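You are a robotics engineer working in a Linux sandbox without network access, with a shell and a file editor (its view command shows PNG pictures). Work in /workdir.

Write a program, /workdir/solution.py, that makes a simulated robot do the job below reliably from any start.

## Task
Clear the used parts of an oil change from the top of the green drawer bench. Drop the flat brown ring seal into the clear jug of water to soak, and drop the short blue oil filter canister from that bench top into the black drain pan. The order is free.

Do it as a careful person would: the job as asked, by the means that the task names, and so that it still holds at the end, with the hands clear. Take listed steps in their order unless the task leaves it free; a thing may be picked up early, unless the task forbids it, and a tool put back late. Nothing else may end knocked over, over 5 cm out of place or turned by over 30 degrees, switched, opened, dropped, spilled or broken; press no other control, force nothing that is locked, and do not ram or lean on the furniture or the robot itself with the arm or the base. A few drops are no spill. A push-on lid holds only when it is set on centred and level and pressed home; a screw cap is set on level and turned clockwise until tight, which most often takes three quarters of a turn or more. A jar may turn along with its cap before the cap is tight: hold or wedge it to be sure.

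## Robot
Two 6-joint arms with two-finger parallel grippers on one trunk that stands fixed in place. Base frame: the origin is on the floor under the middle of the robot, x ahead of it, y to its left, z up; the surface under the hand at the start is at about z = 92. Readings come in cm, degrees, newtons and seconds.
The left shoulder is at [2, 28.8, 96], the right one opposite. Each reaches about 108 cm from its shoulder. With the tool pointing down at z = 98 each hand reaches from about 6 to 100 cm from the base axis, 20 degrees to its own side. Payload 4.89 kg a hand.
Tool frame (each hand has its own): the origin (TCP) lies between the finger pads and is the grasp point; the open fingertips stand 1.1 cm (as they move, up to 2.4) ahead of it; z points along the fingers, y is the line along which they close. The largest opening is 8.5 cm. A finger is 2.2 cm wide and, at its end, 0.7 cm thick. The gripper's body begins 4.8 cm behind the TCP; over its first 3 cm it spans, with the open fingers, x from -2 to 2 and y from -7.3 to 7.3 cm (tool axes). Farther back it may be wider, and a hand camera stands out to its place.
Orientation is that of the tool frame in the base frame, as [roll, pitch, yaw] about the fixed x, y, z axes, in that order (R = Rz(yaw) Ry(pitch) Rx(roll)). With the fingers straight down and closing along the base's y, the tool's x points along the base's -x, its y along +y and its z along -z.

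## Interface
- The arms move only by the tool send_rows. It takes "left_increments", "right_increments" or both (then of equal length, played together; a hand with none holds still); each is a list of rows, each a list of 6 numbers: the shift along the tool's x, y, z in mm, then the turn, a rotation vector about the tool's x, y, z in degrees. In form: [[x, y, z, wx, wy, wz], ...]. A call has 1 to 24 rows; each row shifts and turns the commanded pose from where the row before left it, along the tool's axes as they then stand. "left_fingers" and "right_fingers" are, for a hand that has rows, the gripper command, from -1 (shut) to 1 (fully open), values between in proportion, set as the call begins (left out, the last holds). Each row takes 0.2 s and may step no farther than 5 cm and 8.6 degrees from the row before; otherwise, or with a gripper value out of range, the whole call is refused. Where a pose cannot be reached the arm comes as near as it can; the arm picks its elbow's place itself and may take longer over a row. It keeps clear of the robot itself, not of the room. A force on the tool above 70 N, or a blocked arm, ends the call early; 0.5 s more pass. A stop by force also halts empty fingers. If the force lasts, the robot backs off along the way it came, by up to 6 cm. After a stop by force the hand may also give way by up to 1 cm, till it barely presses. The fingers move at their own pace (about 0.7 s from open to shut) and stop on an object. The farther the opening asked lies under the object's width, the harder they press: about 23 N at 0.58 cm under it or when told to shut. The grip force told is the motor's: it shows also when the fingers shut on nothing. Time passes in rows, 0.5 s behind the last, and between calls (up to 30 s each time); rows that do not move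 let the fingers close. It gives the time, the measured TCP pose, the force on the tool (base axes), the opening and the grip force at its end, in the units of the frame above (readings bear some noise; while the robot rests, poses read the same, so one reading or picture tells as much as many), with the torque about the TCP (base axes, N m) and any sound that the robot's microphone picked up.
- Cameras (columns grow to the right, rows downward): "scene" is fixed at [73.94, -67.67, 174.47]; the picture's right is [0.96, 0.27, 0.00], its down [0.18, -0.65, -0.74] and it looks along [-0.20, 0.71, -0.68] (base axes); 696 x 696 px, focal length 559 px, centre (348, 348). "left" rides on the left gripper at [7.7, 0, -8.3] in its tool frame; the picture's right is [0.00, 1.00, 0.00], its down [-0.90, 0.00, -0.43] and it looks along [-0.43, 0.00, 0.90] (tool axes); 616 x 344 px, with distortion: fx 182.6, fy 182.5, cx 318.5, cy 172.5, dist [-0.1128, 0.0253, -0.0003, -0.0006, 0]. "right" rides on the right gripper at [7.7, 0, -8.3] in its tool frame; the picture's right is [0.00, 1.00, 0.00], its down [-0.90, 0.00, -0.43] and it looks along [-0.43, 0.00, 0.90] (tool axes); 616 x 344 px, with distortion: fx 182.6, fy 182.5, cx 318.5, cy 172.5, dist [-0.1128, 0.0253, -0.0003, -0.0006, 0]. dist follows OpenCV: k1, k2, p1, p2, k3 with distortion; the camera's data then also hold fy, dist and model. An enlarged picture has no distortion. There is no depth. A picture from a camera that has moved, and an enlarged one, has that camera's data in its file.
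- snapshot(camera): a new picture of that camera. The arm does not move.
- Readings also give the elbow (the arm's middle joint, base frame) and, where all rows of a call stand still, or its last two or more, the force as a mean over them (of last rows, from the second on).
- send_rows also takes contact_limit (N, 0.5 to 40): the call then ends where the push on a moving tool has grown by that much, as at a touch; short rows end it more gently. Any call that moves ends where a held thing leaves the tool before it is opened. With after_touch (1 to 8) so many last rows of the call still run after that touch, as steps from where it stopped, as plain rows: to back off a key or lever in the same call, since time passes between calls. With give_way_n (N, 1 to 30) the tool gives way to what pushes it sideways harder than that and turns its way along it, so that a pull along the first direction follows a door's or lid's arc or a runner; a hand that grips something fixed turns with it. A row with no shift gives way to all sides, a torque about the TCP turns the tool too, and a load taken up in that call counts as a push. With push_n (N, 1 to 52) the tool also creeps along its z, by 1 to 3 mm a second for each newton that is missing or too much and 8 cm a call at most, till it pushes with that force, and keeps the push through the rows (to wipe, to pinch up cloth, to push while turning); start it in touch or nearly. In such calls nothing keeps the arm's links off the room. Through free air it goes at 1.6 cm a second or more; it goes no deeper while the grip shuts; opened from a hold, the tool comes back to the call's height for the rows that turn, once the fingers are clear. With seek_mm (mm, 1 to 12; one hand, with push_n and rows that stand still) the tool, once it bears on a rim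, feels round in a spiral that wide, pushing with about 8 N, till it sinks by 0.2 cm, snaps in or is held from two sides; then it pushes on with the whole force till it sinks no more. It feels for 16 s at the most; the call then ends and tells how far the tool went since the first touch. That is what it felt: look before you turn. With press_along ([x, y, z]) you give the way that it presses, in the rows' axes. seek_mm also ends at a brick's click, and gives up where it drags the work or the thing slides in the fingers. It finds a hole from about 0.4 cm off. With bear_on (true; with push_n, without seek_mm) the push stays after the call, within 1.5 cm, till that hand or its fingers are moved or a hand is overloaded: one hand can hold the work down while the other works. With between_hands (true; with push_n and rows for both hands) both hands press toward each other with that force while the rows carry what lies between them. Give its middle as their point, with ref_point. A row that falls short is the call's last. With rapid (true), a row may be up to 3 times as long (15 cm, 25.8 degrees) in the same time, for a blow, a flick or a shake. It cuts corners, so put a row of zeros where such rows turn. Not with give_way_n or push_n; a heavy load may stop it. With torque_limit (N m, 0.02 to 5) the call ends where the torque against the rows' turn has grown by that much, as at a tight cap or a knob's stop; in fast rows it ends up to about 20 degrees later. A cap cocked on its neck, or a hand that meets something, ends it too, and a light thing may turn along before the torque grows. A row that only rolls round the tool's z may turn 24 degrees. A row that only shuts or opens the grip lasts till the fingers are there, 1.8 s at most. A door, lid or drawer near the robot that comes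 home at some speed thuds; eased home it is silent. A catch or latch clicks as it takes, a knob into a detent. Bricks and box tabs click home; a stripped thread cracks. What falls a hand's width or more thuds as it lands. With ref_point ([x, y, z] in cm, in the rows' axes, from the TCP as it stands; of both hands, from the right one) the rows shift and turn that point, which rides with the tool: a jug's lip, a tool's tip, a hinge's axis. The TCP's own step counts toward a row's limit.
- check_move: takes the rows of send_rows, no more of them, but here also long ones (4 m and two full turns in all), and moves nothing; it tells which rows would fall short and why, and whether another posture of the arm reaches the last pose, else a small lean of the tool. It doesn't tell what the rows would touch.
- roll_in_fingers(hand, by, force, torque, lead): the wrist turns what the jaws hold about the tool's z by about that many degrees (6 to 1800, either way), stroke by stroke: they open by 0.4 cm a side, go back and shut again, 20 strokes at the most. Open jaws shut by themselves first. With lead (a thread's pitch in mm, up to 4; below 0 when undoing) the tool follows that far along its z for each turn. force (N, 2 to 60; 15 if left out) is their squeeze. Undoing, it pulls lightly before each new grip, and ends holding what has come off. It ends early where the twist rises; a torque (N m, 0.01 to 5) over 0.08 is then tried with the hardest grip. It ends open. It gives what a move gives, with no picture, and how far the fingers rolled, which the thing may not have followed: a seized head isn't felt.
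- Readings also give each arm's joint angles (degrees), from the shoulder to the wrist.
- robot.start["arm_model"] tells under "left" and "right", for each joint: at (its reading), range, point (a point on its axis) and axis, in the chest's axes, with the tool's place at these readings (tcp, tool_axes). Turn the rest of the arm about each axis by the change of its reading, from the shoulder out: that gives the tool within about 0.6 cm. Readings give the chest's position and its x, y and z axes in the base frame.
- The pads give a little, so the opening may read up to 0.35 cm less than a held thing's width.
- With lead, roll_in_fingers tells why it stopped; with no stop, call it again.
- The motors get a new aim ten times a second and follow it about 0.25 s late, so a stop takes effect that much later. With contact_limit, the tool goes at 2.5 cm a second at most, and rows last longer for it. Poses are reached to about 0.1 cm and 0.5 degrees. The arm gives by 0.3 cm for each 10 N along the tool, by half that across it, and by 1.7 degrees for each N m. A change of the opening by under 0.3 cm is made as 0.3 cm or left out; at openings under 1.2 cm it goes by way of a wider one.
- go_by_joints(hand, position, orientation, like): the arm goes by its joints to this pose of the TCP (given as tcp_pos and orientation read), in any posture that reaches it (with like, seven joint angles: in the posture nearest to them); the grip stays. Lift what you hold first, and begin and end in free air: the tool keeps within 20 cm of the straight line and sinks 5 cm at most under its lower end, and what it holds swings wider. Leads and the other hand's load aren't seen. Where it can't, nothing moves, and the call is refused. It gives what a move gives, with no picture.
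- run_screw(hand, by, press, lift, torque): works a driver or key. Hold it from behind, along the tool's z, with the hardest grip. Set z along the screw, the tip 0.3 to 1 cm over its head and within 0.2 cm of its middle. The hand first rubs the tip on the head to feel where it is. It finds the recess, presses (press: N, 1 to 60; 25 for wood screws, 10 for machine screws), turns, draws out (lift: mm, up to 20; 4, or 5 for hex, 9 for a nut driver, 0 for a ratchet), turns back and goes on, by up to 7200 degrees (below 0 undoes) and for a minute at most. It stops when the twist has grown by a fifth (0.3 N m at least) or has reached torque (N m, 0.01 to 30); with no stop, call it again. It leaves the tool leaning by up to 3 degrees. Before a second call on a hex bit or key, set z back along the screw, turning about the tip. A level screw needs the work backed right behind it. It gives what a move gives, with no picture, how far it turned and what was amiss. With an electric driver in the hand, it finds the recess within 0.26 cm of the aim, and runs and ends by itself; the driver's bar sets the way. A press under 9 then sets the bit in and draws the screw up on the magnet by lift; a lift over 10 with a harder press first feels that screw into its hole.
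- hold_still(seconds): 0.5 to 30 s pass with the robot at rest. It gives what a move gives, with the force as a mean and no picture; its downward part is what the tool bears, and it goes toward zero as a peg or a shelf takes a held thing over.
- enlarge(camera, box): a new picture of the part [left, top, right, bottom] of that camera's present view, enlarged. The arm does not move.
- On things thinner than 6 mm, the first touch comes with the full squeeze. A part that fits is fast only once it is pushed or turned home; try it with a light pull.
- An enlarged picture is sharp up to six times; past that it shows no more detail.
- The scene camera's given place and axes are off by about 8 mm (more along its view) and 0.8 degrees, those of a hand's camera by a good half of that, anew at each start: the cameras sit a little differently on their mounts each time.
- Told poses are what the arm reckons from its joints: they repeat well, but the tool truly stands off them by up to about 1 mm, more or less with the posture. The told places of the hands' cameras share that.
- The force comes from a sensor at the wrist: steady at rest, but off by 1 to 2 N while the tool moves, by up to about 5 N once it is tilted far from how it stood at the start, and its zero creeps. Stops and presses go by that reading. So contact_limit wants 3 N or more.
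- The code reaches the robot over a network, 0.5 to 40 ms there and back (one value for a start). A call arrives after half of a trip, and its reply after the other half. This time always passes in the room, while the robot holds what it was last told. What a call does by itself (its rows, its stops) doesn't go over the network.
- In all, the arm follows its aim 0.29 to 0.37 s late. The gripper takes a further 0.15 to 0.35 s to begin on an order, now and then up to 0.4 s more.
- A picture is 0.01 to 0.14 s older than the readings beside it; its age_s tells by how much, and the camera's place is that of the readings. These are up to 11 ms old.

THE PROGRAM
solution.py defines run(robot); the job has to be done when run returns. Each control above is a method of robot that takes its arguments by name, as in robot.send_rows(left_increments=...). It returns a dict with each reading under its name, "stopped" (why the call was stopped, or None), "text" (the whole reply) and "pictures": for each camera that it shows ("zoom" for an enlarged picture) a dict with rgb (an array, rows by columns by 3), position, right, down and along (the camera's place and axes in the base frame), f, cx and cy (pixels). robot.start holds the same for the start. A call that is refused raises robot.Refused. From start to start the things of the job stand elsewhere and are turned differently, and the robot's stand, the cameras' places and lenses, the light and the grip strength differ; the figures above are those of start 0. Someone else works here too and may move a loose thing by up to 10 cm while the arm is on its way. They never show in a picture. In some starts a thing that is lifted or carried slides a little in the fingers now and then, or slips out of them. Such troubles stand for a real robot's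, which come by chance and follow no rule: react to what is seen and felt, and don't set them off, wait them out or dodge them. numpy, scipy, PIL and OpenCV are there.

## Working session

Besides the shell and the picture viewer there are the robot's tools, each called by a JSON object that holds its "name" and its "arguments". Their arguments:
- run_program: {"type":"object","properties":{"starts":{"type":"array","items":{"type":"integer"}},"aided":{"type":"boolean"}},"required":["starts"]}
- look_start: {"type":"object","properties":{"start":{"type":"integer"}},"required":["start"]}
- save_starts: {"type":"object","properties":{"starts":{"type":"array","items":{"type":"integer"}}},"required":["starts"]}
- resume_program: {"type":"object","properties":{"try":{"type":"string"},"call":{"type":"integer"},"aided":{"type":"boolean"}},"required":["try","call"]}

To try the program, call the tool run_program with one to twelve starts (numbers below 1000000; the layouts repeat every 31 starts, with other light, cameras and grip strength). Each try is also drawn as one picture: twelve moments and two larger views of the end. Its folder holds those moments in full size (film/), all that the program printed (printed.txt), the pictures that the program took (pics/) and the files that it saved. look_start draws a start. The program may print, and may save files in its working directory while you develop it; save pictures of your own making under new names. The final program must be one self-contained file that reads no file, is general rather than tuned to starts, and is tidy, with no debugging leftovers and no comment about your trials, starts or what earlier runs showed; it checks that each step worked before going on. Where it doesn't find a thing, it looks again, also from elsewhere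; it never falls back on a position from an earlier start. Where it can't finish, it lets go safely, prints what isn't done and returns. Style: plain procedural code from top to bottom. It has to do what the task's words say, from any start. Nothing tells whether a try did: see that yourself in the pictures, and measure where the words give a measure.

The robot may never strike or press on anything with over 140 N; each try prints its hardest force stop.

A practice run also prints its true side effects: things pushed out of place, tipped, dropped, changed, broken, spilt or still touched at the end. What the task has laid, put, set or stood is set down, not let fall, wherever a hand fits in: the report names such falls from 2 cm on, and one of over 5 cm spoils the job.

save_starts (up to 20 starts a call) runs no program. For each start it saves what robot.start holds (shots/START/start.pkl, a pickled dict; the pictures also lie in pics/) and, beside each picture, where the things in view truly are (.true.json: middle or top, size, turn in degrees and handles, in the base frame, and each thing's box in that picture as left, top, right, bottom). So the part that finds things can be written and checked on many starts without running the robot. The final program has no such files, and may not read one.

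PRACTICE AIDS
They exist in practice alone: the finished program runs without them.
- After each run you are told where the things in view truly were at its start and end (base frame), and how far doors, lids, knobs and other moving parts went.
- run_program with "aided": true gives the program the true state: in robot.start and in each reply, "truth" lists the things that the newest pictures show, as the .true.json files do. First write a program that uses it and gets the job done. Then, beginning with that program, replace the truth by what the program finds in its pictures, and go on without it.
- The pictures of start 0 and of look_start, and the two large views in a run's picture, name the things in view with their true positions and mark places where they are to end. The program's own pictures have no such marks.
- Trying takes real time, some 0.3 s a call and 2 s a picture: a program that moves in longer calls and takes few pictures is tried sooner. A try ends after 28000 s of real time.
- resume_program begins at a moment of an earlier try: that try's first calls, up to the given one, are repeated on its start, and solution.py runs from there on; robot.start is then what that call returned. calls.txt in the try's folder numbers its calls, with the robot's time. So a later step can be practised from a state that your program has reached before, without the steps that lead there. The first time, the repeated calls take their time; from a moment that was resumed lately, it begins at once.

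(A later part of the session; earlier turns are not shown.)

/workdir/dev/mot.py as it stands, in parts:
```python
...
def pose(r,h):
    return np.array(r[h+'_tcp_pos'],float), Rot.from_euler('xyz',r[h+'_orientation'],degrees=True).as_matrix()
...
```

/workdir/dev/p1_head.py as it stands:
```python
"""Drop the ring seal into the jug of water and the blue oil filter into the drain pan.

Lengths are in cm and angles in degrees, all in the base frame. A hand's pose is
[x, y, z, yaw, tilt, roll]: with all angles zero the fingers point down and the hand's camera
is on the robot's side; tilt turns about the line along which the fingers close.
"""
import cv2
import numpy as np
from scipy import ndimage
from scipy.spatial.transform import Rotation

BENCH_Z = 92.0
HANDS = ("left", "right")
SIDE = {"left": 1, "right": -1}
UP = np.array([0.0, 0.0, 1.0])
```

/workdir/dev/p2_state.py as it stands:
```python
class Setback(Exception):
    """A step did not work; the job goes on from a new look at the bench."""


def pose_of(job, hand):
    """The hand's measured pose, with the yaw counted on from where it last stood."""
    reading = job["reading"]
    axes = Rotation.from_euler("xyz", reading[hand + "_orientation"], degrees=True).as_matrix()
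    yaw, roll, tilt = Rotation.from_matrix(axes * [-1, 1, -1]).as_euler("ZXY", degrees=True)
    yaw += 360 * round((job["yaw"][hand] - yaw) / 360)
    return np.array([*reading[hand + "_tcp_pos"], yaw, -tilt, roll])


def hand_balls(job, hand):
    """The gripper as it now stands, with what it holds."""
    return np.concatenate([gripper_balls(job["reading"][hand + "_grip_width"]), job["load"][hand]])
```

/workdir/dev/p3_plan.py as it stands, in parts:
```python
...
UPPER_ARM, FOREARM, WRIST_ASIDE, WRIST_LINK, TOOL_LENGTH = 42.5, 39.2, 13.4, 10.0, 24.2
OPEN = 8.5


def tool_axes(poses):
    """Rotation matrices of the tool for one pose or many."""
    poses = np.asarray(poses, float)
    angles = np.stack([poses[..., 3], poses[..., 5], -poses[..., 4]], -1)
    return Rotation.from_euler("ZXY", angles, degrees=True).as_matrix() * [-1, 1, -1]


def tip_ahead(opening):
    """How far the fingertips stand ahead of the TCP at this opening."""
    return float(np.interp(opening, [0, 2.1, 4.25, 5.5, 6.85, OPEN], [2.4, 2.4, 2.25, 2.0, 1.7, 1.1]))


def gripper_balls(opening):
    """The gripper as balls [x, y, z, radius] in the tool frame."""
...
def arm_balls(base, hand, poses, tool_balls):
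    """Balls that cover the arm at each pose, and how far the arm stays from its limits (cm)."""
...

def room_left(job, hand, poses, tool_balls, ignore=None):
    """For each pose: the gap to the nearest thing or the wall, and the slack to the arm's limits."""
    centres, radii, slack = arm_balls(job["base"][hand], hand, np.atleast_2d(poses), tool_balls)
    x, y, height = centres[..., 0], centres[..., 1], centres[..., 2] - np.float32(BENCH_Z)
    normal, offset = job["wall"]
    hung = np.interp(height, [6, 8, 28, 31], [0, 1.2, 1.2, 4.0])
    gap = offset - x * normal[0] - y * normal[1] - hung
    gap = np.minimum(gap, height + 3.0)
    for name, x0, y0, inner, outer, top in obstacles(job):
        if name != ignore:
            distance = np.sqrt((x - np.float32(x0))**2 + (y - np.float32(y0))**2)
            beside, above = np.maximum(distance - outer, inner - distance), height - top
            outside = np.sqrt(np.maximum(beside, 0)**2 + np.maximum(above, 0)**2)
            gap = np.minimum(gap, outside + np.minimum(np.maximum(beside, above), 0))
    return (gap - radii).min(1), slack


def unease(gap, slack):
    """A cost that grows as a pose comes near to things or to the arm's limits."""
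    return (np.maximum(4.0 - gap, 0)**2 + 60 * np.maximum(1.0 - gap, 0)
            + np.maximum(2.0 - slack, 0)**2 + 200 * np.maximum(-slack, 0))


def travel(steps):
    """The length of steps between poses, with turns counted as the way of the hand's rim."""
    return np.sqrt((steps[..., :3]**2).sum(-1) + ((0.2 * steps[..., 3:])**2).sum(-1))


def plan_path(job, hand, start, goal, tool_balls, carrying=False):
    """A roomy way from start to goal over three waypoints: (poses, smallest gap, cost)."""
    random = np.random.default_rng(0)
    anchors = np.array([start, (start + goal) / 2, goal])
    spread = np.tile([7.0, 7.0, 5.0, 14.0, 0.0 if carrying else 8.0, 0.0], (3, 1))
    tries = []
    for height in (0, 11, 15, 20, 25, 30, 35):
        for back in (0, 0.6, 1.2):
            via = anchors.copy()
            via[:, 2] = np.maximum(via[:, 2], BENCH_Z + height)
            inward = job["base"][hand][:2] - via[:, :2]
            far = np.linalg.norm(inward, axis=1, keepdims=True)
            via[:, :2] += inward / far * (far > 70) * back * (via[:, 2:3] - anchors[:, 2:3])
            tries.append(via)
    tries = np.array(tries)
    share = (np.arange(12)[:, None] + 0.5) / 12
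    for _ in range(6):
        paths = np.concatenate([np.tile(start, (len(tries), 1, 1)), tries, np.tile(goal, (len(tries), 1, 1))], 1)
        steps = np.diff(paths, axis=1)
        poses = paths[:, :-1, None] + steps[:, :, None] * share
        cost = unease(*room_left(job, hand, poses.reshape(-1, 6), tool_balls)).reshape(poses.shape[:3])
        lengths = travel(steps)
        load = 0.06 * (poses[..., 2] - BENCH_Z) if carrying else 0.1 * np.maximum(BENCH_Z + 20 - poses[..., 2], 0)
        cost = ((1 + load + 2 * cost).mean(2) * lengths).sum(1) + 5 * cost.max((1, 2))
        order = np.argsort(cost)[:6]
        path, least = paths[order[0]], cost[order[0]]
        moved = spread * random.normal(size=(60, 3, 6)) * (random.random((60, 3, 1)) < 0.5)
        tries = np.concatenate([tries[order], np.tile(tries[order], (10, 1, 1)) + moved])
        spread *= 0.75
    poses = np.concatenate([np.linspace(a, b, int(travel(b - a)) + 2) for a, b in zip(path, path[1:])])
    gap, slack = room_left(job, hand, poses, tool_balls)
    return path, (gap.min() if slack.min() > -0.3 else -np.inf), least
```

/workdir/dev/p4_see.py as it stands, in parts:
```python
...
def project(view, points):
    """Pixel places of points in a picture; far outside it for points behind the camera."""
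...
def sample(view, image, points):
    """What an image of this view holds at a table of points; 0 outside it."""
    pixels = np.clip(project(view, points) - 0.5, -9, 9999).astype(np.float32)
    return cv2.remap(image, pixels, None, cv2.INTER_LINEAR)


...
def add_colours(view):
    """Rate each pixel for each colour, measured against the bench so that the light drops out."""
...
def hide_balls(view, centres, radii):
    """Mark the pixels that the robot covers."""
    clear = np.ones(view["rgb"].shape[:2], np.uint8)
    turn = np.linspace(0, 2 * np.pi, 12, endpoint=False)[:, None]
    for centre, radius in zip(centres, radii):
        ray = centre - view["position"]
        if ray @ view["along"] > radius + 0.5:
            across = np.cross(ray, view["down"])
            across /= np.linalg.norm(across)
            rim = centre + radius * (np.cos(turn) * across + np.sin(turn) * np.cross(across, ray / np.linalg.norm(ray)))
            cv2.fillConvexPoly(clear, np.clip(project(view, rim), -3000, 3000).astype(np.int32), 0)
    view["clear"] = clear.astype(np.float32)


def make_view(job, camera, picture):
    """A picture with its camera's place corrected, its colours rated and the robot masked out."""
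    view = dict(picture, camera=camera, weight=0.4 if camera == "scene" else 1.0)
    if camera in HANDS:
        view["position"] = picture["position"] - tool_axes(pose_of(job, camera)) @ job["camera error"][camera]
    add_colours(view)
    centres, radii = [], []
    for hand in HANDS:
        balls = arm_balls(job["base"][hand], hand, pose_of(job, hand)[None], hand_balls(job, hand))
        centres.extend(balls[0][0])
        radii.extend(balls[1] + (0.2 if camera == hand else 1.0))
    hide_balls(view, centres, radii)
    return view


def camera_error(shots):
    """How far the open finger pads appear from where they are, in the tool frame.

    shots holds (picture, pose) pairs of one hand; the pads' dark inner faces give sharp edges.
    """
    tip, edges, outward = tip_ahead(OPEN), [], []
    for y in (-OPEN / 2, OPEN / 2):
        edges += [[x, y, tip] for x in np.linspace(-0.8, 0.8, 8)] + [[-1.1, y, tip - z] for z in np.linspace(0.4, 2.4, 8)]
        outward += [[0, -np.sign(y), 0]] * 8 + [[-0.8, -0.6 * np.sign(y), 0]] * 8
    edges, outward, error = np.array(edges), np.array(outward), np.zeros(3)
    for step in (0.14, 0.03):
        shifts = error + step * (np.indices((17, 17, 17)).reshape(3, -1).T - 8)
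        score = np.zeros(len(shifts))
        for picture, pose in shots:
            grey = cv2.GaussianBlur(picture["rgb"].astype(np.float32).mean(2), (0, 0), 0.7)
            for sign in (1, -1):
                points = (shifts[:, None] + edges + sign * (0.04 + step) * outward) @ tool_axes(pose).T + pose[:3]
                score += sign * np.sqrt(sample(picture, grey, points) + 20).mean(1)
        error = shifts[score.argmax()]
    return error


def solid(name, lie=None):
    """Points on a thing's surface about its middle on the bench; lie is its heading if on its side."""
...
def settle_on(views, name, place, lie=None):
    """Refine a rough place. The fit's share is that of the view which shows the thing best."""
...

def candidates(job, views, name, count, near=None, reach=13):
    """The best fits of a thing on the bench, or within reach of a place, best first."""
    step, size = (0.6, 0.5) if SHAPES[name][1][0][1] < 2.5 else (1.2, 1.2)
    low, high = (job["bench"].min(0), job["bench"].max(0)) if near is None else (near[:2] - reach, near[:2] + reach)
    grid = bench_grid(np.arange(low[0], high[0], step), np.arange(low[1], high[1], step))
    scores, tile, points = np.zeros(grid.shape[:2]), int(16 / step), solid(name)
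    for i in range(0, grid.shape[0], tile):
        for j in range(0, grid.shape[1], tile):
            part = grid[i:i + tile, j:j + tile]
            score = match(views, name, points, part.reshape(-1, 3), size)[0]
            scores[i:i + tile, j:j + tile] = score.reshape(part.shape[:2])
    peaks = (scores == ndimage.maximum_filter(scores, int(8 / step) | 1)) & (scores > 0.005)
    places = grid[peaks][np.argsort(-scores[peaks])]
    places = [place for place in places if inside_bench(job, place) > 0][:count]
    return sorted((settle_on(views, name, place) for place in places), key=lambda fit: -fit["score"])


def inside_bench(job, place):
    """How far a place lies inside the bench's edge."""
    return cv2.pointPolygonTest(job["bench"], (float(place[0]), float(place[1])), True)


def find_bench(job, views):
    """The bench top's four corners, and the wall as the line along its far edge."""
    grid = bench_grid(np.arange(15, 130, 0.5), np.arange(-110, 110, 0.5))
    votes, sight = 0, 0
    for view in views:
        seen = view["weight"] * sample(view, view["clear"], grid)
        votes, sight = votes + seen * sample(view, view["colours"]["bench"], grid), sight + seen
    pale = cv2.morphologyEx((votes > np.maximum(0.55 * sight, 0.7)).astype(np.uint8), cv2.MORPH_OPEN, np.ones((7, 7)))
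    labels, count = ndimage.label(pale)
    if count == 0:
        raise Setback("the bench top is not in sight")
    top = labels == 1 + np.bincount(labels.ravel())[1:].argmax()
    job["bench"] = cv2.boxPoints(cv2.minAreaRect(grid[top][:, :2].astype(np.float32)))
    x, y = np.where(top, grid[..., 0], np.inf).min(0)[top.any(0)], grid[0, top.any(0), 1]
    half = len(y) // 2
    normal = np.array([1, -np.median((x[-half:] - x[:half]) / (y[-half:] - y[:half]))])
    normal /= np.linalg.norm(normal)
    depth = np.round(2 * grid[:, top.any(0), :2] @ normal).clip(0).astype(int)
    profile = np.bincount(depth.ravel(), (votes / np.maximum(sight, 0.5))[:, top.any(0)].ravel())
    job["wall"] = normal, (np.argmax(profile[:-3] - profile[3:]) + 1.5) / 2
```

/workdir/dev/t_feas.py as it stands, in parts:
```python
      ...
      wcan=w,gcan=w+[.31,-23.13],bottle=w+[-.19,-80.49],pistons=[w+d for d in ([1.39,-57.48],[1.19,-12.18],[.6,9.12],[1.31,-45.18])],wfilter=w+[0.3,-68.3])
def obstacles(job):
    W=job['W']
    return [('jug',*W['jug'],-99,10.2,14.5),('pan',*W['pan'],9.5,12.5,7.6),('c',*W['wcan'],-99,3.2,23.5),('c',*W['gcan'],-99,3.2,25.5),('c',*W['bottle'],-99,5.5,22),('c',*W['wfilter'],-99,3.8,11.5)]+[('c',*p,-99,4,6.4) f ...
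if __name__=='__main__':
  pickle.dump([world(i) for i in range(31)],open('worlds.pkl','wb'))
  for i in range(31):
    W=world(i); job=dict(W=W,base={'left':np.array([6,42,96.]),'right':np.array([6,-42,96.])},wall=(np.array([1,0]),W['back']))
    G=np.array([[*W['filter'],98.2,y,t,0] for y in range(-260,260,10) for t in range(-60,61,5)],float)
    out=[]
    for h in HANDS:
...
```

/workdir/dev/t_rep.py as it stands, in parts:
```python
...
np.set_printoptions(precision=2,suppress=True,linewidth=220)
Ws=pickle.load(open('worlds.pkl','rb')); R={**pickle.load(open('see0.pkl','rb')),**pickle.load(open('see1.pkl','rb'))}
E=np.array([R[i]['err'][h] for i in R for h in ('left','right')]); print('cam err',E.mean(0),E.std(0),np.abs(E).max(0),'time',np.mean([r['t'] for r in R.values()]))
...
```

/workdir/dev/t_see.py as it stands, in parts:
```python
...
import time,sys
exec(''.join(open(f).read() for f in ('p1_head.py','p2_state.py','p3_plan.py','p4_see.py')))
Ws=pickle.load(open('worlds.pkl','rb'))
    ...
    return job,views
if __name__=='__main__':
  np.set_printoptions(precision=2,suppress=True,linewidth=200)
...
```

```bash
cd /workdir/dev; python3 - <<'E'
s=open('p4_see.py').read()
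s=s.replace('''    job["wall"] = normal, (np.argmax(profile[:-3] - profile[3:]) + 1.5) / 2
''','''    middle = int(2 * job["bench"].mean(0) @ normal)
    job["wall"] = normal, (middle + np.argmax(profile[middle:-3] - profile[middle + 3:]) + 1.5) / 2
''')
a=s.index('def make_view'); b=s.index('def camera_error')
s=s[:a]+'''def shoot(job, camera, aim=None):
    """A picture with the robot's present posture; with aim, a second one enlarged about that place."""
    pictures = [job["robot"].snapshot(camera=camera)["pictures"][camera]]
    if aim is not None:
        height, width = pictures[0]["rgb"].shape[:2]
        half = np.array([width, height]) * 0.3
        middle = np.clip(project(pictures[0], aim), half, [width, height] - half)
        box = [int(edge) for edge in (*(middle - half), *(middle + half))]
        pictures.append(job["robot"].enlarge(camera=camera, box=box)["pictures"]["zoom"])
    poses = {hand: pose_of(job, hand) for hand in HANDS}
    arms = {hand: arm_balls(job["base"][hand], hand, poses[hand][None], hand_balls(job, hand)) for hand in HANDS}
    return [dict(picture, camera=camera, pose=poses.get(camera), arms=arms) for picture in pictures]


def make_view(job, shot):
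    """A shot with its camera's place corrected, its colours rated and the robot masked out."""
    camera = shot["camera"]
    view = dict(shot, weight=0.4 if camera == "scene" else 1.0, clear=np.ones(shot["rgb"].shape[:2], np.float32))
    if camera in HANDS:
        view["position"] = shot["position"] - tool_axes(shot["pose"]) @ job["camera error"][camera]
    add_colours(view)
    for hand, (centres, radii, _) in shot["arms"].items():
        hide_balls(view, centres[0], radii + (0.2 if camera == hand else 1.0))
    return view


'''+s[b:]
s=s.replace('''    clear = np.ones(view["rgb"].shape[:2], np.uint8)
    turn =''','''    turn =''').replace('''cv2.fillConvexPoly(clear, np.clip(project(view, rim), -3000, 3000).astype(np.int32), 0)
    view["clear"] = clear.astype(np.float32)
''','''cv2.fillConvexPoly(view["clear"], np.clip(project(view, rim), -3000, 3000).astype(np.int32), 0)
''')
s=s.replace('''    """How far the open finger pads appear from where they are, in the tool frame.

    shots holds (picture, pose) pairs of one hand; the pads' dark inner faces give sharp edges.
    """''','''    """How far the open finger pads appear from where they are in a hand's shots, in the tool frame."""''')
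s=s.replace('''        for picture, pose in shots:
            grey = cv2.GaussianBlur(picture["rgb"]''','''        for shot in shots:
            grey = cv2.GaussianBlur(shot["rgb"]''').replace('''@ tool_axes(pose).T + pose[:3]
                score += sign * np.sqrt(sample(picture, grey, points) + 20).mean(1)''','''@ tool_axes(shot["pose"]).T
                score += sign * np.sqrt(sample(shot, grey, points + shot["pose"][:3]) + 20).mean(1)''')
open('p4_see.py','w').write(s)

s=open('p3_plan.py').read()
s=s.replace('''def room_left(''','''def obstacles(job):
    """Upright tubes around all that stands on the bench: (name, place, inner radius, outer radius, height)."""
    for name, fit in [*job["things"].items(), *job["clutter"]]:
        if name != "seal":
            outer, top = (6.0, 7.6) if fit["lie"] is not None else BULK[name]
            yield name, fit["at"].astype(np.float32), 9.7 if name == "pan" else -99, outer, top


def room_left(''')
s=s.replace('''    for name, x0, y0, inner, outer, top in obstacles(job):
        if name != ignore:
            distance = np.sqrt((x - np.float32(x0))**2 + (y - np.float32(y0))**2)
            beside, above = np.maximum(distance - outer, inner - distance), height - top
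            outside = np.sqrt(np.maximum(beside, 0)**2 + np.maximum(above, 0)**2)
            gap = np.minimum(gap, outside + np.minimum(np.maximum(beside, above), 0))
    return (gap - radii).min(1), slack
''','''    gap = (gap - radii).min(1)
    for name, place, inner, outer, top in obstacles(job):
        if name != ignore:
            distance = np.sqrt((x - place[0])**2 + (y - place[1])**2)
            beside, above = np.maximum(distance - outer, inner - distance), height - top
            gap = np.minimum(gap, (corner_distance(beside, above) - radii).min(1))
            if name == "jug":
                # The clear handle may point any way, so its circle is shunned but not barred.
                handle = (corner_distance(distance - JUG_HANDLE, above) - radii).min(1)
                gap = np.minimum(gap, np.maximum(handle, 1.1 + 0.1 * handle))
    return gap, slack
''')
s=s.replace('''def room_left(''','''def corner_distance(beside, above):
    """The signed distance to a solid, from how far a point is beside it and above it."""
    return np.sqrt(np.maximum(beside, 0)**2 + np.maximum(above, 0)**2) + np.minimum(np.maximum(beside, above), 0)


def room_left(''')
s=s.replace('''OPEN = 8.5
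''','''OPEN = 8.5
# The radius and height of the room that each thing takes up.
BULK = {"filter": (3.8, 9.4), "pan": (12.5, 7.6), "jug": (6.5, 14.5), "bottle": (6.8, 22.0),
        "capped can": (3.3, 23.5), "white canister": (4.0, 11.5), "green can": (3.3, 25.5), "piston": (4.1, 6.4)}
JUG_HANDLE = 10.3
''')
s=s.replace('''def plan_path(job, hand, start, goal, tool_balls, carrying=False):''','''def dense(path, step):
    """Poses along a path, a step or less apart."""
    legs = [np.linspace(a, b, int(travel(b - a) / step) + 1, endpoint=False) for a, b in zip(path, path[1:])]
    return np.concatenate([*legs, path[-1:]])


def plan_path(job, hand, start, goal, tool_balls, carried=None):''')
s=s.replace('0.0 if carrying else 8.0','0.0 if carried else 8.0').replace("if carrying else 0.1","if carried else 0.1")
s=s.replace('''    for _ in range(6):
        paths''','''    for _ in range(6):
        tries[..., 2] = np.maximum(tries[..., 2], min(start[2] + 1.5, goal[2]))
        paths''')
s=s.replace("poses.reshape(-1, 6), tool_balls))","poses.reshape(-1, 6), tool_balls, carried))")
s=s.replace('''    poses = np.concatenate([np.linspace(a, b, int(travel(b - a)) + 2) for a, b in zip(path, path[1:])])
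    gap, slack = room_left(job, hand, poses, tool_balls)
''','''    gap, slack = room_left(job, hand, dense(path, 1.0), tool_balls, carried)
''')
open('p3_plan.py','w').write(s)
E
cat > p5_move.py <<'E'


# ---------------------------------------------------------------- moving

STILL = [0.0] * 6


def send(job, hand, rows, opening=None, **options):
    """Send one call of rows to a hand; gives the reason if the call was stopped."""
    options[hand + "_increments"] = rows
    if opening is not None:
        options[hand + "_fingers"] = 2 * opening / OPEN - 1
    job["reading"] = job["robot"].send_rows(**options)
    return job["reading"]["stopped"]


def set_fingers(job, hand, opening):
    """Open or shut the fingers, wait for them and give the width they reached."""
    send(job, hand, [STILL] * 7, opening)
    return job["reading"][hand + "_grip_width"]


def rows_through(poses):
    """The rows that lead from each pose to the next."""
    axes = tool_axes(poses)
    shifts = 10 * np.einsum("nji,nj->ni", axes[:-1], np.diff(poses[:, :3], axis=0))
    turns = Rotation.from_matrix(axes[:-1].transpose(0, 2, 1) @ axes[1:]).as_rotvec(degrees=True)
    return np.c_[shifts, turns].tolist()


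def move(job, hand, waypoints, pace=None, **options):
    """Follow waypoints at pace (cm a row), or by default the slower the less room there is.

    Gives the reason if the move was stopped.
    """
    poses = dense(np.array([pose_of(job, hand), *waypoints]), 0.5)
    if pace is None:
        gap, slack = room_left(job, hand, poses[1:], hand_balls(job, hand), job["held"][hand])
        pace = np.interp(np.minimum(gap, slack + 1), [1.5, 7], [0.8, 2.5 if job["held"][hand] else 3.5])
    steps = np.diff(poses, axis=0)
    spans = np.maximum(np.linalg.norm(steps[:, :3], axis=1), np.abs(steps[:, 3:]).sum(1) / 2.2) / pace
    clock = np.r_[0, np.cumsum(spans + 1e-9)]
    ends = np.linspace(0, clock[-1], int(clock[-1] / 19) + 2)
    for begin, end in zip(ends, ends[1:]):
        eased = np.cumsum([0, 1 / 3, 2 / 3, *[1] * int(end - begin - 1), 2 / 3, 1 / 3])
        times = begin + (end - begin) * eased / eased[-1]
        leg = np.stack([np.interp(times, clock, column) for column in poses.T], 1)
        leg[0] = pose_of(job, hand)
        job["yaw"][hand] = leg[:, 3].mean()
        stopped = send(job, hand, rows_through(leg) + [STILL] * (2 if end == ends[-1] else 0), **options)
        if stopped:
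            return stopped
    return None


def go(job, hand, waypoints, pace=None):
    """A move through free air that has to arrive, with whatever the hand holds still in it."""
    stopped = move(job, hand, waypoints, pace)
    check_hold(job, hand)
    if stopped:
        raise Setback(stopped)
    if travel(pose_of(job, hand) - waypoints[-1]) > 1.5:
        raise Setback(f"the {hand} hand fell short of its aim")


def check_hold(job, hand):
    name = job["held"][hand]
    if name and not GRIP_WIDTHS[name][0] < job["reading"][hand + "_grip_width"] < GRIP_WIDTHS[name][1]:
        forget_load(job, hand)
        raise Setback(f"the {name} slipped out of the fingers")


def forget_load(job, hand):
    """Note that what the hand held is now somewhere under it."""
    name = job["held"][hand]
    job["things"][name]["at"] = np.r_[pose_of(job, hand)[:2], BENCH_Z]
    job["held"][hand], job["load"][hand] = None, np.zeros((0, 4))


def raised(pose, height):
    return pose + np.r_[0, 0, height, 0, 0, 0]


def park(job, hand):
    """Bring an empty hand up and aside, and open it."""
    home = np.array([30.0, 60 * SIDE[hand], BENCH_Z + 40, 0, 0, 0])
    for _ in range(3):
        if travel(pose_of(job, hand) - home) < 1:
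            break
        if pose_of(job, hand)[2] > BENCH_Z + 34 and pose_of(job, hand)[0] < 75:
            move(job, hand, [home], 3.5)
        else:
            move(job, hand, plan_path(job, hand, pose_of(job, hand), home, hand_balls(job, hand))[0][1:])
    if job["reading"][hand + "_grip_width"] < OPEN - 0.2:
        set_fingers(job, hand, OPEN)
E
cat > p6_find.py <<'E'


# ---------------------------------------------------------------- finding the things

# The least score at which a fit counts as the thing.
LEAST_SCORE = {"bottle": 0.3, "capped can": 0.25, "filter": 0.45, "pan": 0.4, "seal": 0.5,
               "white canister": 0.4, "piston": 0.2, "green can": 0.08, "jug": 0.15}


def any_lie(views, fit):
    """The filter as it stands or as it lies on its side, whichever fits better."""
    lying = max((settle_on(views, "filter", fit["at"], lie) for lie in range(0, 180, 20)), key=score_of)
    lying = max((settle_on(views, "filter", lying["at"], lying["lie"] + turn) for turn in range(-12, 13, 4)), key=score_of)
    return max(fit, lying, key=score_of)


def survey(job, number):
    """Look the bench over with all three cameras, each time from other places, and find all on it."""
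    shots = []
    shift = np.array([-4 * (number % 2), (0, 6, -5)[number % 3], 0, 0, 0, 0])
    for hand in HANDS:
        own = []
        for stop in ([46, 38, BENCH_Z + 40, 0, 0, 0], [66, 16, BENCH_Z + 40, 0, 22, 0], [66, 44, BENCH_Z + 40, 0, 22, 0]):
            go(job, hand, [(stop + shift) * [1, SIDE[hand], 1, 1, 1, 1]], 3.5)
            own += shoot(job, hand)
        job["camera error"][hand] = camera_error(own)
        shots += own
        park(job, hand)
    sort_out(job, [make_view(job, shot) for shot in shots + shoot(job, "scene")])


def sort_out(job, views):
    """Find the bench and each thing on it, the plainest first; no two things share a place."""
    find_bench(job, views)
    things, clutter, taken = {}, [], []
    for name, least in LEAST_SCORE.items():
        count = 4 if name == "piston" else 1
        fits = candidates(job, views, name, count + 4)
        if name == "filter":
            fits = sorted((any_lie(views, fit) for fit in fits[:3]), key=score_of, reverse=True)
        for fit in fits:
            room = 0 if name in ("pan", "seal") else 6
            if count and fit["score"] > least and all(apart(fit["at"], place) > room for place in taken):
                count -= 1
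                if name in ("filter", "seal", "pan", "jug"):
                    things[name] = fit
                else:
                    clutter.append((name, fit))
                if room:
                    taken.append(fit["at"])
    job["things"], job["clutter"], job["views"] = things, clutter, views


def look_again(job, hand, name):
    """Find a thing anew from close by; gives how far it is from where it was thought to be."""
    old = job["things"][name]
    shots = shoot(job, hand, old["at"] + 3 * UP) + shoot(job, "scene")
    views = [make_view(job, shot) for shot in shots]
    fits = candidates(job, views, name, 3, old["at"])
    if name == "filter":
        fits = [any_lie(views, fit) for fit in fits[:2]
                if all(apart(fit["at"], other["at"]) > 6 for _, other in job["clutter"])]
    fit = max(fits, key=score_of, default=None)
    if fit is None or fit["share"] < 0.45:
        raise Setback(f"the {name} is no longer where it was")
    job["things"][name] = fit
    return apart(fit["at"], old["at"])


def delivered(job, name):
    """Whether the last survey showed the thing inside its vessel."""
    vessel, things = VESSEL[name], job["things"]
    return name in things and vessel in things and apart(things[name]["at"], things[vessel]["at"]) < BULK[vessel][0] - 1.5
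E
python3 - <<'E'
s=open('/workdir/dev/p4_see.py').read()
s=s.replace('key=lambda fit: -fit["score"])','key=score_of, reverse=True)').replace('''def candidates(''','''def score_of(fit):
    return fit["score"]


def apart(first, second):
    """The level distance between two places."""
    return float(np.hypot(*(first[:2] - second[:2])))


def candidates(''')
open('/workdir/dev/p4_see.py','w').write(s)
s=open('/workdir/dev/p1_head.py').read()
s+='''VESSEL = {"filter": "pan", "seal": "jug"}
# For each part: the openings between which the fingers hold it, and the opening to come at it with.
GRIP_WIDTHS = {"filter": (6.0, 8.1), "seal": (1.5, 4.8)}
APPROACH_OPENING = {"filter": 8.5, "seal": 6.6}

'''
open('/workdir/dev/p1_head.py','w').write(s)
E
```

```text
(no output)
```

```bash
cd /workdir/dev; cat > p7_job.py <<'E'


# ---------------------------------------------------------------- choosing how to take and leave a part

YAWS = np.arange(-260, 261, 10)
LEAST_GAP = 0.3
UNFIT = 150


def grasp_poses(name, fit):
    """All the ways to take a part, each with a cost that favours plain, deep grips from above."""
    if name == "seal":
        choices = [0.1], YAWS, range(-30, 31, 15), [0]
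    elif fit["lie"] is None:
        choices = [6.2, 7.0, 7.6], YAWS, range(-55, 56, 5), [0]
    else:
        choices = [4.2], fit["lie"] + np.arange(-360, 360, 180), range(-30, 31, 10), range(-30, 31, 15)
    poses = np.array([[*fit["at"][:2], BENCH_Z + height, *angles] for height, *angles in product(*choices)])
    lean = np.abs(poses[:, 4:]).sum(1)
    cost = (0.3 if name == "seal" else 0.03) * lean + 0.004 * np.abs(poses[:, 3]) + 0.5 * (poses[:, 2] - poses[:, 2].min())
    if name == "seal":
        tips = np.c_[0.5 * np.sign(poses[:, 4]), 0 * lean, 0 * lean + tip_ahead(4.0)]
        poses[:, :3] -= np.einsum("nij,nj->ni", tool_axes(poses), tips)
    return poses, cost


def choose_standoff(job, hand, name, grasp):
    """The pose from which the fingers best slide straight onto the part: (cost, pose)."""
    balls, choices = gripper_balls(APPROACH_OPENING[name]), []
    for slant in {0, *np.clip(grasp[4] + np.array([-45, -22, 0, 22, 45]), -70, 70)}:
        back = -8.5 * tool_axes([*grasp[:4], slant, grasp[5]])[:, 2]
        line = np.linspace(grasp, grasp + np.r_[back, 0, 0, 0], 6)
        cost = np.r_[unease(*room_left(job, hand, line, balls, name)), unease(*room_left(job, hand, line[-1], balls))]
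        choices.append((cost.max() + cost.mean() + 0.02 * abs(slant - grasp[4]), line[-1]))
    return min(choices, key=cost_of)


def load_balls(job, name, grasp):
    """The part as balls in the frame of the tool that takes it at this pose."""
    fit = job["things"][name]
    points = (solid(name, fit["lie"])[::4] + fit["at"] - grasp[:3]) @ tool_axes(grasp)
    return np.c_[points, np.full(len(points), 0.3)]


def choose_release(job, hand, name, grasp, load, aside=False):
    """Where to let a part go, in its vessel or aside on the bench: (cost, pose above the place, pose at it)."""
    vessel, pan = job["things"][VESSEL[name]]["at"], job["things"].get("pan")
    angles = grasp[4:]
    if aside:
        spots = [np.array(spot) for spot in product(range(42, 75, 6), range(-24, 25, 6))]
        places = [(*spot, grasp[2], 0.1 * apart(spot, grasp)) for spot in spots
                  if inside_bench(job, spot) > 10 and (pan is None or apart(spot, pan["at"]) > 18)]
        top = grasp[2] + 9
    elif name == "seal":
        places, angles, top = [(*vessel[:2], BENCH_Z + 13.8, 0)], (0, 0), BENCH_Z + 21
    else:
        offsets = [(0, 0)] + [(3.5 * np.cos(turn), 3.5 * np.sin(turn)) for turn in np.arange(8) * np.pi / 4]
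        places = [(*(vessel[:2] + offset), grasp[2] + PAN_FLOOR + fall, 4 * fall + 0.3 * np.hypot(*offset))
                  for offset in offsets for fall in (0, 2.5)]
        top = grasp[2] + BULK["pan"][1] + 4
    table = np.array([[*place, yaw, *angles, cost] for *place, cost in places for yaw in YAWS[::2]])
    poses, above = table[:, :6], np.c_[table[:, :2], np.full(len(table), top), table[:, 3:6]]
    balls = np.concatenate([gripper_balls(APPROACH_OPENING[name]), load])
    cost = (table[:, 6] + 0.02 * np.abs(poses[:, 3] - grasp[3])
            + unease(*room_left(job, hand, above, balls, [name]))
            + unease(*room_left(job, hand, poses, balls, [name] + ["jug"] * (name == "seal" and not aside))))
    return cost.min(), above[cost.argmin()], poses[cost.argmin()]


def cost_of(choice):
    return choice[0]


def choose_grasp(job, name):
    """The hand and grip with the most room for coming, taking and carrying: (hand, way to it, grip)."""
    balls, choices, plans = gripper_balls(APPROACH_OPENING[name]), [], []
    poses, liking = grasp_poses(name, job["things"][name])
    for hand in HANDS:
        cost = liking + unease(*room_left(job, hand, poses, balls, [name]))
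        for _ in range(8):
            index = cost.argmin()
            if cost[index] > UNFIT:
                break
            grasp, load = poses[index], load_balls(job, name, poses[index])
            cost[(np.abs(poses[:, 3:] - grasp[3:]) < [15, 12, 12]).all(1)] = np.inf
            coming, standoff = choose_standoff(job, hand, name, grasp)
            leaving, above, _ = choose_release(job, hand, name, grasp, load)
            if leaving > UNFIT:
                leaving, above, _ = choose_release(job, hand, name, grasp, load, aside=True)
                leaving += UNFIT
            choices.append((liking[index] + coming + leaving, hand, standoff, grasp, load, above))
    for cost, hand, standoff, grasp, load, above in sorted(choices, key=cost_of):
        path, gap, effort = plan_path(job, hand, pose_of(job, hand), standoff, balls)
        _, carry_gap, carry_effort = plan_path(job, hand, raised(grasp, LIFT), above, np.r_[balls, load], [name])
        line_gap = room_left(job, hand, np.linspace(standoff, grasp, 6), balls, [name])[0].min()
        if min(gap, carry_gap, line_gap) > LEAST_GAP:
            plans.append((cost + 0.02 * (effort + carry_effort), hand, path, grasp))
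            if len(plans) == 3:
                break
    if not plans:
        raise Setback(f"there is no room for a hand at the {name}")
    return min(plans, key=cost_of)[1:]


# ---------------------------------------------------------------- the job

def take(job, name):
    """Pick a part up; gives the hand that holds it and the pose at which it was gripped."""
    for _ in range(4):
        hand, path, grasp = choose_grasp(job, name)
        park(job, HANDS[1 - HANDS.index(hand)])
        planned = job["things"][name]["at"]
        set_fingers(job, hand, APPROACH_OPENING[name])
        go(job, hand, path[1:])
        if look_again(job, hand, name) < 1.5:
            break
    else:
        raise Setback(f"the {name} is not found twice at the same place")
    shift = np.r_[job["things"][name]["at"] - planned, 0, 0, 0]
    standoff, grasp = path[-1] + shift, grasp + shift
    try:
        if move(job, hand, [standoff, raised(grasp, 0.5 * (name == "seal"))], 0.5, contact_limit=5):
            raise Setback(f"the hand met something on its way onto the {name}")
        if look_again(job, hand, name) > 1.0:
            raise Setback(f"the {name} is not between the fingers")
        if name == "seal":
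            if not move(job, hand, [raised(grasp, -1.5)], 0.12, contact_limit=4):
                raise Setback("the fingers did not feel the bench")
            closing_drop = tip_ahead(3.8) - tip_ahead(APPROACH_OPENING[name])
            move(job, hand, [raised(pose_of(job, hand), closing_drop + 0.1)], 0.3)
        grasp = pose_of(job, hand)
        if not GRIP_WIDTHS[name][0] < set_fingers(job, hand, 0) < GRIP_WIDTHS[name][1]:
            raise Setback(f"the fingers missed the {name}")
    except Setback:
        set_fingers(job, hand, APPROACH_OPENING[name])
        move(job, hand, [standoff], 0.8)
        raise
    job["held"][hand], job["load"][hand] = name, load_balls(job, name, grasp)
    go(job, hand, [raised(grasp, LIFT)], 0.5)
    return hand, grasp


def leave(job, hand, grasp, aside=False):
    """Carry what a hand holds to its vessel, or aside to a free spot, lower it and let it go."""
    name = job["held"][hand]
    for _ in range(4):
        cost, above, place = choose_release(job, hand, name, grasp, job["load"][hand], aside)
        path, gap, _ = plan_path(job, hand, pose_of(job, hand), above, hand_balls(job, hand), [name])
        if cost > UNFIT or gap < 0:
            raise Setback(f"the {hand} hand has no free way with the {name}")
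        go(job, hand, path[1:])
        if aside or look_again(job, hand, VESSEL[name]) < 1.5:
            break
    else:
        raise Setback(f"the {VESSEL[name]} is not found twice at the same place")
    if name == "seal" and not aside:
        above[:2] = place[:2] = job["things"]["jug"]["at"][:2]
    move(job, hand, [above, raised(place, -0.4)], 0.45, contact_limit=4)
    check_hold(job, hand)
    set_fingers(job, hand, OPEN if name == "filter" else 5.5)
    forget_load(job, hand)
    go(job, hand, [above], 1.0)


def clear_hands(job, grasp):
    """Set down what a hand still holds, and park both hands."""
    for hand in HANDS:
        if job["held"][hand]:
            try:
                leave(job, hand, grasp, aside=True)
            except Setback as setback:
                print("Setback:", setback)
        if job["held"][hand]:
            move(job, hand, [raised(pose_of(job, hand), grasp[2] - pose_of(job, hand)[2])], 0.45, contact_limit=4)
            set_fingers(job, hand, APPROACH_OPENING[job["held"][hand]])
            forget_load(job, hand)
        park(job, hand)


def run(robot):
    start = robot.start
    job = {"robot": robot, "reading": start, "things": {}, "clutter": [], "camera error": {},
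           "wall": (np.array([1.0, 0.0]), 200.0), "yaw": dict.fromkeys(HANDS, 0.0), "held": dict.fromkeys(HANDS),
           "load": dict.fromkeys(HANDS, np.zeros((0, 4))),
           "base": {hand: np.add(start["chest position"], start["arm_model"][hand]["point"][0]) for hand in HANDS}}
    tries, grasp = dict.fromkeys(VESSEL, 0), None
    waiting = list(VESSEL)
    for number in range(14):
        try:
            clear_hands(job, grasp)
            survey(job, number)
            waiting = [name for name in VESSEL if not delivered(job, name)]
            name = min(waiting, key=tries.get, default=None)
            if name is None or tries[name] == 6:
                break
            tries[name] += 1
            for needed in (name, "pan", "jug"):
                if needed not in job["things"]:
                    raise Setback(f"the {needed} is not in sight")
            hand, grasp = take(job, name)
            leave(job, hand, grasp)
        except (Setback, robot.Refused) as setback:
            print("Setback:", setback)
    clear_hands(job, grasp)
    for name in VESSEL:
        print(f"Not done: the {name} is not seen in the {VESSEL[name]}." if name in waiting
              else f"Done: the {name} is in the {VESSEL[name]}.")
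E
python3 - <<'E'
s=open('p3_plan.py').read()
s=s.replace('ignore=None):','ignore=()):').replace('if name != ignore:','if name not in ignore:').replace('carried=None):','carried=()):')
open('p3_plan.py','w').write(s)
s=open('p5_move.py').read()
s=s.replace('hand_balls(job, hand), job["held"][hand])','hand_balls(job, hand), [job["held"][hand]])')
open('p5_move.py','w').write(s)
s=open('p7_job.py').read()
s=s.replace('room_left(job, hand, line, balls, name)','room_left(job, hand, line, balls, [name])').replace('UNFIT = 150\n','UNFIT = 150\nLIFT = 2.0\nPAN_FLOOR = 0.7\n')
open('p7_job.py','w').write(s)
s=open('p1_head.py').read()
s=s.replace('import cv2\n','from itertools import product\n\nimport cv2\n')
open('p1_head.py','w').write(s)
E
python3 -c "
from common import *
s,T=load(0)
print([k for k in s.keys()])
print({k:(v if k!='tool_axes' else 0) for k,v in s['arm_model']['left'].items()} if isinstance(s['arm_model']['left'],dict) else s['arm_model']['left'])
"
```

```text
['stopped', 'text', 'time', 'left_tcp_pos', 'left_orientation', 'left_contact_force', 'left_ft_torque', 'left_grip_width', 'left_grip_force', 'left_joint angles', 'left_elbow', 'right_tcp_pos', 'right_orientation', 'right_contact_force', 'right_ft_torque', 'right_grip_width', 'right_grip_force', 'right_joint angles', 'right_elbow', 'chest position', 'chest axes', 'pictures', 'arm_model']
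{'at': [16.94, -16.28, 0.0, 78.72, 62.4, 89.91, 17.14], 'range': [[-170.0, 170.0], [-95.0, 112.0], [0.0, 0.0], [2.0, 164.0], [-66.0, 273.0], [-170.0, 170.0], [-175.0, 175.0]], 'point': [[6.0, 42.0, 0.0], [1.98, 28.8, 0.0], [1.98, 28.8, 0.0], [-5.6, 44.8, 40.8], [27.64, 34.68, 58.93], [23.94, 22.53, 58.93], [33.5, 19.6, 48.92]], 'axis': [[0.0, 0.0, -1.0], [0.2914, 0.9566, 0.0], [0.0, 0.0, 0.0], [0.2914, 0.9566, 0.0], [-0.2914, -0.9566, 0.0], [0.9566, -0.2914, -0.0008], [0.0012, 0.0013, 1.0]], 'slides': [False, False, False, False, False, False, False], 'tcp': [33.48, 19.58, 34.72], 'tool_axes': 0}
```

```bash
cd /workdir/dev; cat > build.py <<'E'
import sys
src=''.join(open('/workdir/dev/'+f).read() for f in ('p1_head.py','p2_state.py','p3_plan.py','p4_see.py','p5_move.py','p6_find.py','p7_job.py'))
if __name__=='__main__':
    if len(sys.argv)>1: src+=''.join(open('/workdir/dev/'+f).read() for f in sys.argv[1:])
    open('/workdir/solution.py','w').write(src); print(len(src.splitlines()),'lines')
E
cat > t_plan.py <<'E'
import pickle,time,sys,build
exec(build.src)
Ws=pickle.load(open('worlds.pkl','rb'))
def mkjob(W):
    F=lambda p:{'at':np.r_[p,92.],'lie':None}
    rd={}
    for h in HANDS: rd.update({h+'_tcp_pos':[30,60*SIDE[h],132],h+'_orientation':[180,0,180],h+'_grip_width':8.5})
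    return dict(reading=rd,base={'left':np.array([6,42,96.]),'right':np.array([6,-42,96.])},yaw={'left':0,'right':0},load={h:np.zeros((0,4)) for h in HANDS},held=dict.fromkeys(HANDS),
      wall=(np.array([1.,0]),W['back']),bench=np.array([[W['back'],-60],[W['back'],63],[W['back']-70,63],[W['back']-70,-60]],np.float32),
      things={n:F(W[n]) for n in ('filter','seal','pan','jug')},
      clutter=[('bottle',F(W['bottle'])),('capped can',F(W['wcan'])),('green can',F(W['gcan'])),('white canister',F(W['wfilter']))]+[('piston',F(p)) for p in W['pistons']])
def report(job,name):
    t=time.process_time()
    try: hand,path,g=choose_grasp(job,name)
    except Setback as e: return str(e)
    t=time.process_time()-t
    B=gripper_balls(APPROACH_OPENING[name]); load=load_balls(job,name,g)
    c,ab,pl=choose_release(job,hand,name,g,load)
    g1,s1=room_left(job,hand,dense(path,1),B); g2,s2=room_left(job,hand,np.linspace(path[-1],g,8),B,[name])
    if c>UNFIT: return '%s relay'%hand
    p2,g3,_=plan_path(job,hand,raised(g,LIFT),ab,np.r_[B,load],[name])
    return '%s h%.1f yaw%4d tilt%3d | gaps %.1f %.1f %.1f sl %.1f | rel c%4.1f yaw%4d fall %.1f maxz %2.0f t%.1f'%(hand[0],g[2]-92,g[3],g[4],g1.min(),g2.min(),g3,s2.min(),c,pl[3],pl[2]-g[2],p2[:,2].max()-g[2],t)
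if __name__=='__main__':
  for i in range(int(sys.argv[1]),31,2):
    job=mkjob(Ws[i]); a=report(job,'filter'); job['things']['filter']['at']=job['things']['pan']['at']
    print('%2d'%i,a,'||',report(job,'seal')[:48],flush=True)
E
(OMP_NUM_THREADS=1 python3 t_plan.py 0 >o0 2>&1 & OMP_NUM_THREADS=1 python3 t_plan.py 1 >o1 2>&1; wait); cat o0 o1 | sort -n
```

```text
 0 l h7.6 yaw 110 tilt-20 | gaps 3.9 1.3 1.7 sl 3.1 | rel c 0.6 yaw 100 fall 0.7 maxz 14 t3.4 || l h2.4 yaw   0 tilt  0 | gaps 12.1 3.6 3.8 sl 26
 1 r h7.0 yaw  30 tilt  0 | gaps 1.1 1.1 1.9 sl 1.7 | rel c 0.6 yaw  20 fall 0.7 maxz 17 t1.7 || r h2.4 yaw   0 tilt  0 | gaps 6.6 3.6 3.7 sl 23.
 2 there is no room for a hand at the filter || l h2.3 yaw  10 tilt 30 | gaps 7.7 3.4 2.0 sl 13.
 3 r h6.2 yaw   0 tilt  0 | gaps 4.2 8.1 4.1 sl 13.0 | rel c 0.4 yaw   0 fall 0.7 maxz 13 t1.5 || l h2.4 yaw  30 tilt  0 | gaps 3.8 3.4 3.4 sl 21.
 4 r h7.6 yaw   0 tilt 15 | gaps 4.9 3.6 4.0 sl 1.9 | rel c 0.4 yaw   0 fall 0.7 maxz 16 t1.3 || r h2.4 yaw  70 tilt  0 | gaps 3.5 2.2 2.6 sl 23.
 5 r h6.2 yaw   0 tilt 20 | gaps 3.9 3.9 3.1 sl 1.9 | rel c 0.8 yaw   0 fall 0.7 maxz 12 t1.5 || l h2.4 yaw  20 tilt  0 | gaps 12.1 3.6 3.4 sl 22
 6 l h6.2 yaw   0 tilt  0 | gaps 4.2 5.9 3.5 sl 26.7 | rel c 0.4 yaw   0 fall 0.7 maxz 12 t1.5 || l h2.4 yaw -10 tilt  0 | gaps 3.8 3.6 3.8 sl 20.
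 7 r h7.6 yaw 180 tilt-35 | gaps 4.7 3.9 3.6 sl 2.6 | rel c 0.4 yaw 180 fall 0.7 maxz 13 t1.4 || l h2.4 yaw   0 tilt  0 | gaps 9.4 3.6 3.8 sl 19.
 8 r h6.2 yaw   0 tilt  0 | gaps 4.2 4.7 3.6 sl 16.1 | rel c 0.4 yaw   0 fall 0.7 maxz 12 t1.5 || l h2.4 yaw   0 tilt  0 | gaps 8.4 3.6 3.8 sl 11.
 9 r h7.0 yaw-140 tilt-30 | gaps 4.3 3.6 3.2 sl 2.0 | rel c 0.5 yaw-140 fall 0.7 maxz 17 t1.5 || l h2.4 yaw   0 tilt  0 | gaps 11.3 3.6 3.4 sl 17
10 r h6.2 yaw  10 tilt 25 | gaps 3.8 3.3 1.8 sl 4.0 | rel c 3.2 yaw   0 fall 0.7 maxz 12 t1.3 || l h2.4 yaw   0 tilt  0 | gaps 3.8 3.6 3.8 sl 13.
11 r h6.2 yaw   0 tilt  0 | gaps 4.2 8.0 3.9 sl 4.3 | rel c 0.4 yaw   0 fall 0.7 maxz 12 t1.7 || l h2.4 yaw   0 tilt  0 | gaps 4.8 3.6 3.8 sl 26.
12 r h6.2 yaw-140 tilt-35 | gaps 3.7 3.3 2.9 sl 1.9 | rel c 3.6 yaw-140 fall 0.7 maxz 14 t1.4 || l h2.4 yaw  60 tilt 15 | gaps 3.8 3.2 3.2 sl 24.
13 l h6.2 yaw   0 tilt  0 | gaps 4.2 4.6 3.8 sl 18.2 | rel c 0.4 yaw   0 fall 0.7 maxz 12 t1.5 || l h2.4 yaw   0 tilt  0 | gaps 8.8 3.6 3.7 sl 21.
14 r h6.2 yaw   0 tilt  0 | gaps 4.2 5.0 3.8 sl 2.8 | rel c 0.4 yaw   0 fall 0.7 maxz 13 t1.7 || l h2.4 yaw   0 tilt  0 | gaps 12.1 3.6 3.8 sl 22
15 r h6.2 yaw  70 tilt 20 | gaps 3.9 3.8 3.2 sl 12.9 | rel c 1.0 yaw  80 fall 0.7 maxz 13 t1.5 || l h2.4 yaw   0 tilt  0 | gaps 8.4 3.6 3.8 sl 17.
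16 r h6.2 yaw   0 tilt  5 | gaps 3.7 5.7 4.5 sl 3.4 | rel c 0.4 yaw   0 fall 0.7 maxz 15 t1.6 || l h2.4 yaw   0 tilt  0 | gaps 12.1 3.6 3.8 sl 24
17 r h6.2 yaw  20 tilt 10 | gaps 4.1 3.4 3.5 sl 13.4 | rel c 0.4 yaw  20 fall 0.7 maxz 13 t1.7 || l h2.4 yaw  80 tilt  0 | gaps 4.2 2.6 2.6 sl 12.
18 l h6.2 yaw   0 tilt  0 | gaps 4.2 4.8 4.0 sl 18.5 | rel c 0.4 yaw   0 fall 0.7 maxz 13 t1.5 || l h2.4 yaw   0 tilt  0 | gaps 11.6 3.6 3.8 sl 25
19 l h6.2 yaw-140 tilt-50 | gaps 3.7 2.6 1.7 sl 2.5 | rel c 7.5 yaw-140 fall 0.7 maxz 13 t1.4 || l h2.4 yaw   0 tilt  0 | gaps 7.4 3.6 3.7 sl 10.
20 r h7.6 yaw   0 tilt 30 | gaps 4.9 3.2 1.2 sl 5.1 | rel c 1.8 yaw   0 fall 0.7 maxz 13 t1.3 || l h2.4 yaw   0 tilt  0 | gaps 12.1 3.6 3.8 sl 6.
21 r h7.0 yaw 180 tilt-35 | gaps 4.2 3.5 3.7 sl 1.5 | rel c 1.7 yaw 160 fall 0.7 maxz 13 t1.4 || l h2.4 yaw   0 tilt  0 | gaps 9.1 3.6 3.8 sl 11.
22 r h7.0 yaw-110 tilt-30 | gaps 4.3 4.0 3.2 sl 2.0 | rel c 0.7 yaw-100 fall 0.7 maxz 13 t1.5 || l h2.4 yaw  60 tilt 15 | gaps 3.9 2.2 2.2 sl 21.
23 r h6.2 yaw   0 tilt  5 | gaps 3.7 7.1 3.9 sl 2.5 | rel c 0.4 yaw   0 fall 0.7 maxz 12 t1.7 || l h2.3 yaw  90 tilt 30 | gaps 4.2 3.4 2.7 sl 2.2
24 there is no room for a hand at the filter || l h2.4 yaw   0 tilt  0 | gaps 12.1 3.6 3.8 sl 18
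25 r h6.2 yaw   0 tilt  0 | gaps 4.2 8.1 3.8 sl 4.7 | rel c 0.4 yaw   0 fall 0.7 maxz 13 t1.8 || r h2.4 yaw   0 tilt  0 | gaps 9.9 3.6 3.8 sl 18.
26 r h6.2 yaw   0 tilt 20 | gaps 3.9 4.1 3.3 sl 4.1 | rel c 0.8 yaw   0 fall 0.7 maxz 12 t1.3 || r h2.4 yaw 110 tilt  0 | gaps 3.6 3.0 3.0 sl 26.
27 l h6.2 yaw   0 tilt  5 | gaps 3.7 8.0 4.3 sl 3.2 | rel c 0.4 yaw   0 fall 0.7 maxz 14 t1.5 || l h2.4 yaw -20 tilt  0 | gaps 6.3 3.6 3.8 sl 25.
28 r h6.2 yaw  50 tilt 15 | gaps 3.5 3.1 3.3 sl 1.6 | rel c 0.7 yaw  40 fall 0.7 maxz 13 t1.7 || l h2.4 yaw  30 tilt  0 | gaps 3.8 3.6 3.7 sl 20.
29 l h6.2 yaw -40 tilt 20 | gaps 3.9 3.0 2.1 sl 21.9 | rel c 0.8 yaw -40 fall 0.7 maxz 14 t1.5 || l h2.4 yaw  70 tilt 15 | gaps 4.1 3.2 3.2 sl 19.
30 r h6.2 yaw  10 tilt 10 | gaps 4.1 4.5 3.7 sl 1.9 | rel c 0.6 yaw   0 fall 0.7 maxz 12 t1.8 || l h2.4 yaw   0 tilt  0 | gaps 12.1 3.6 3.7 sl 25
```

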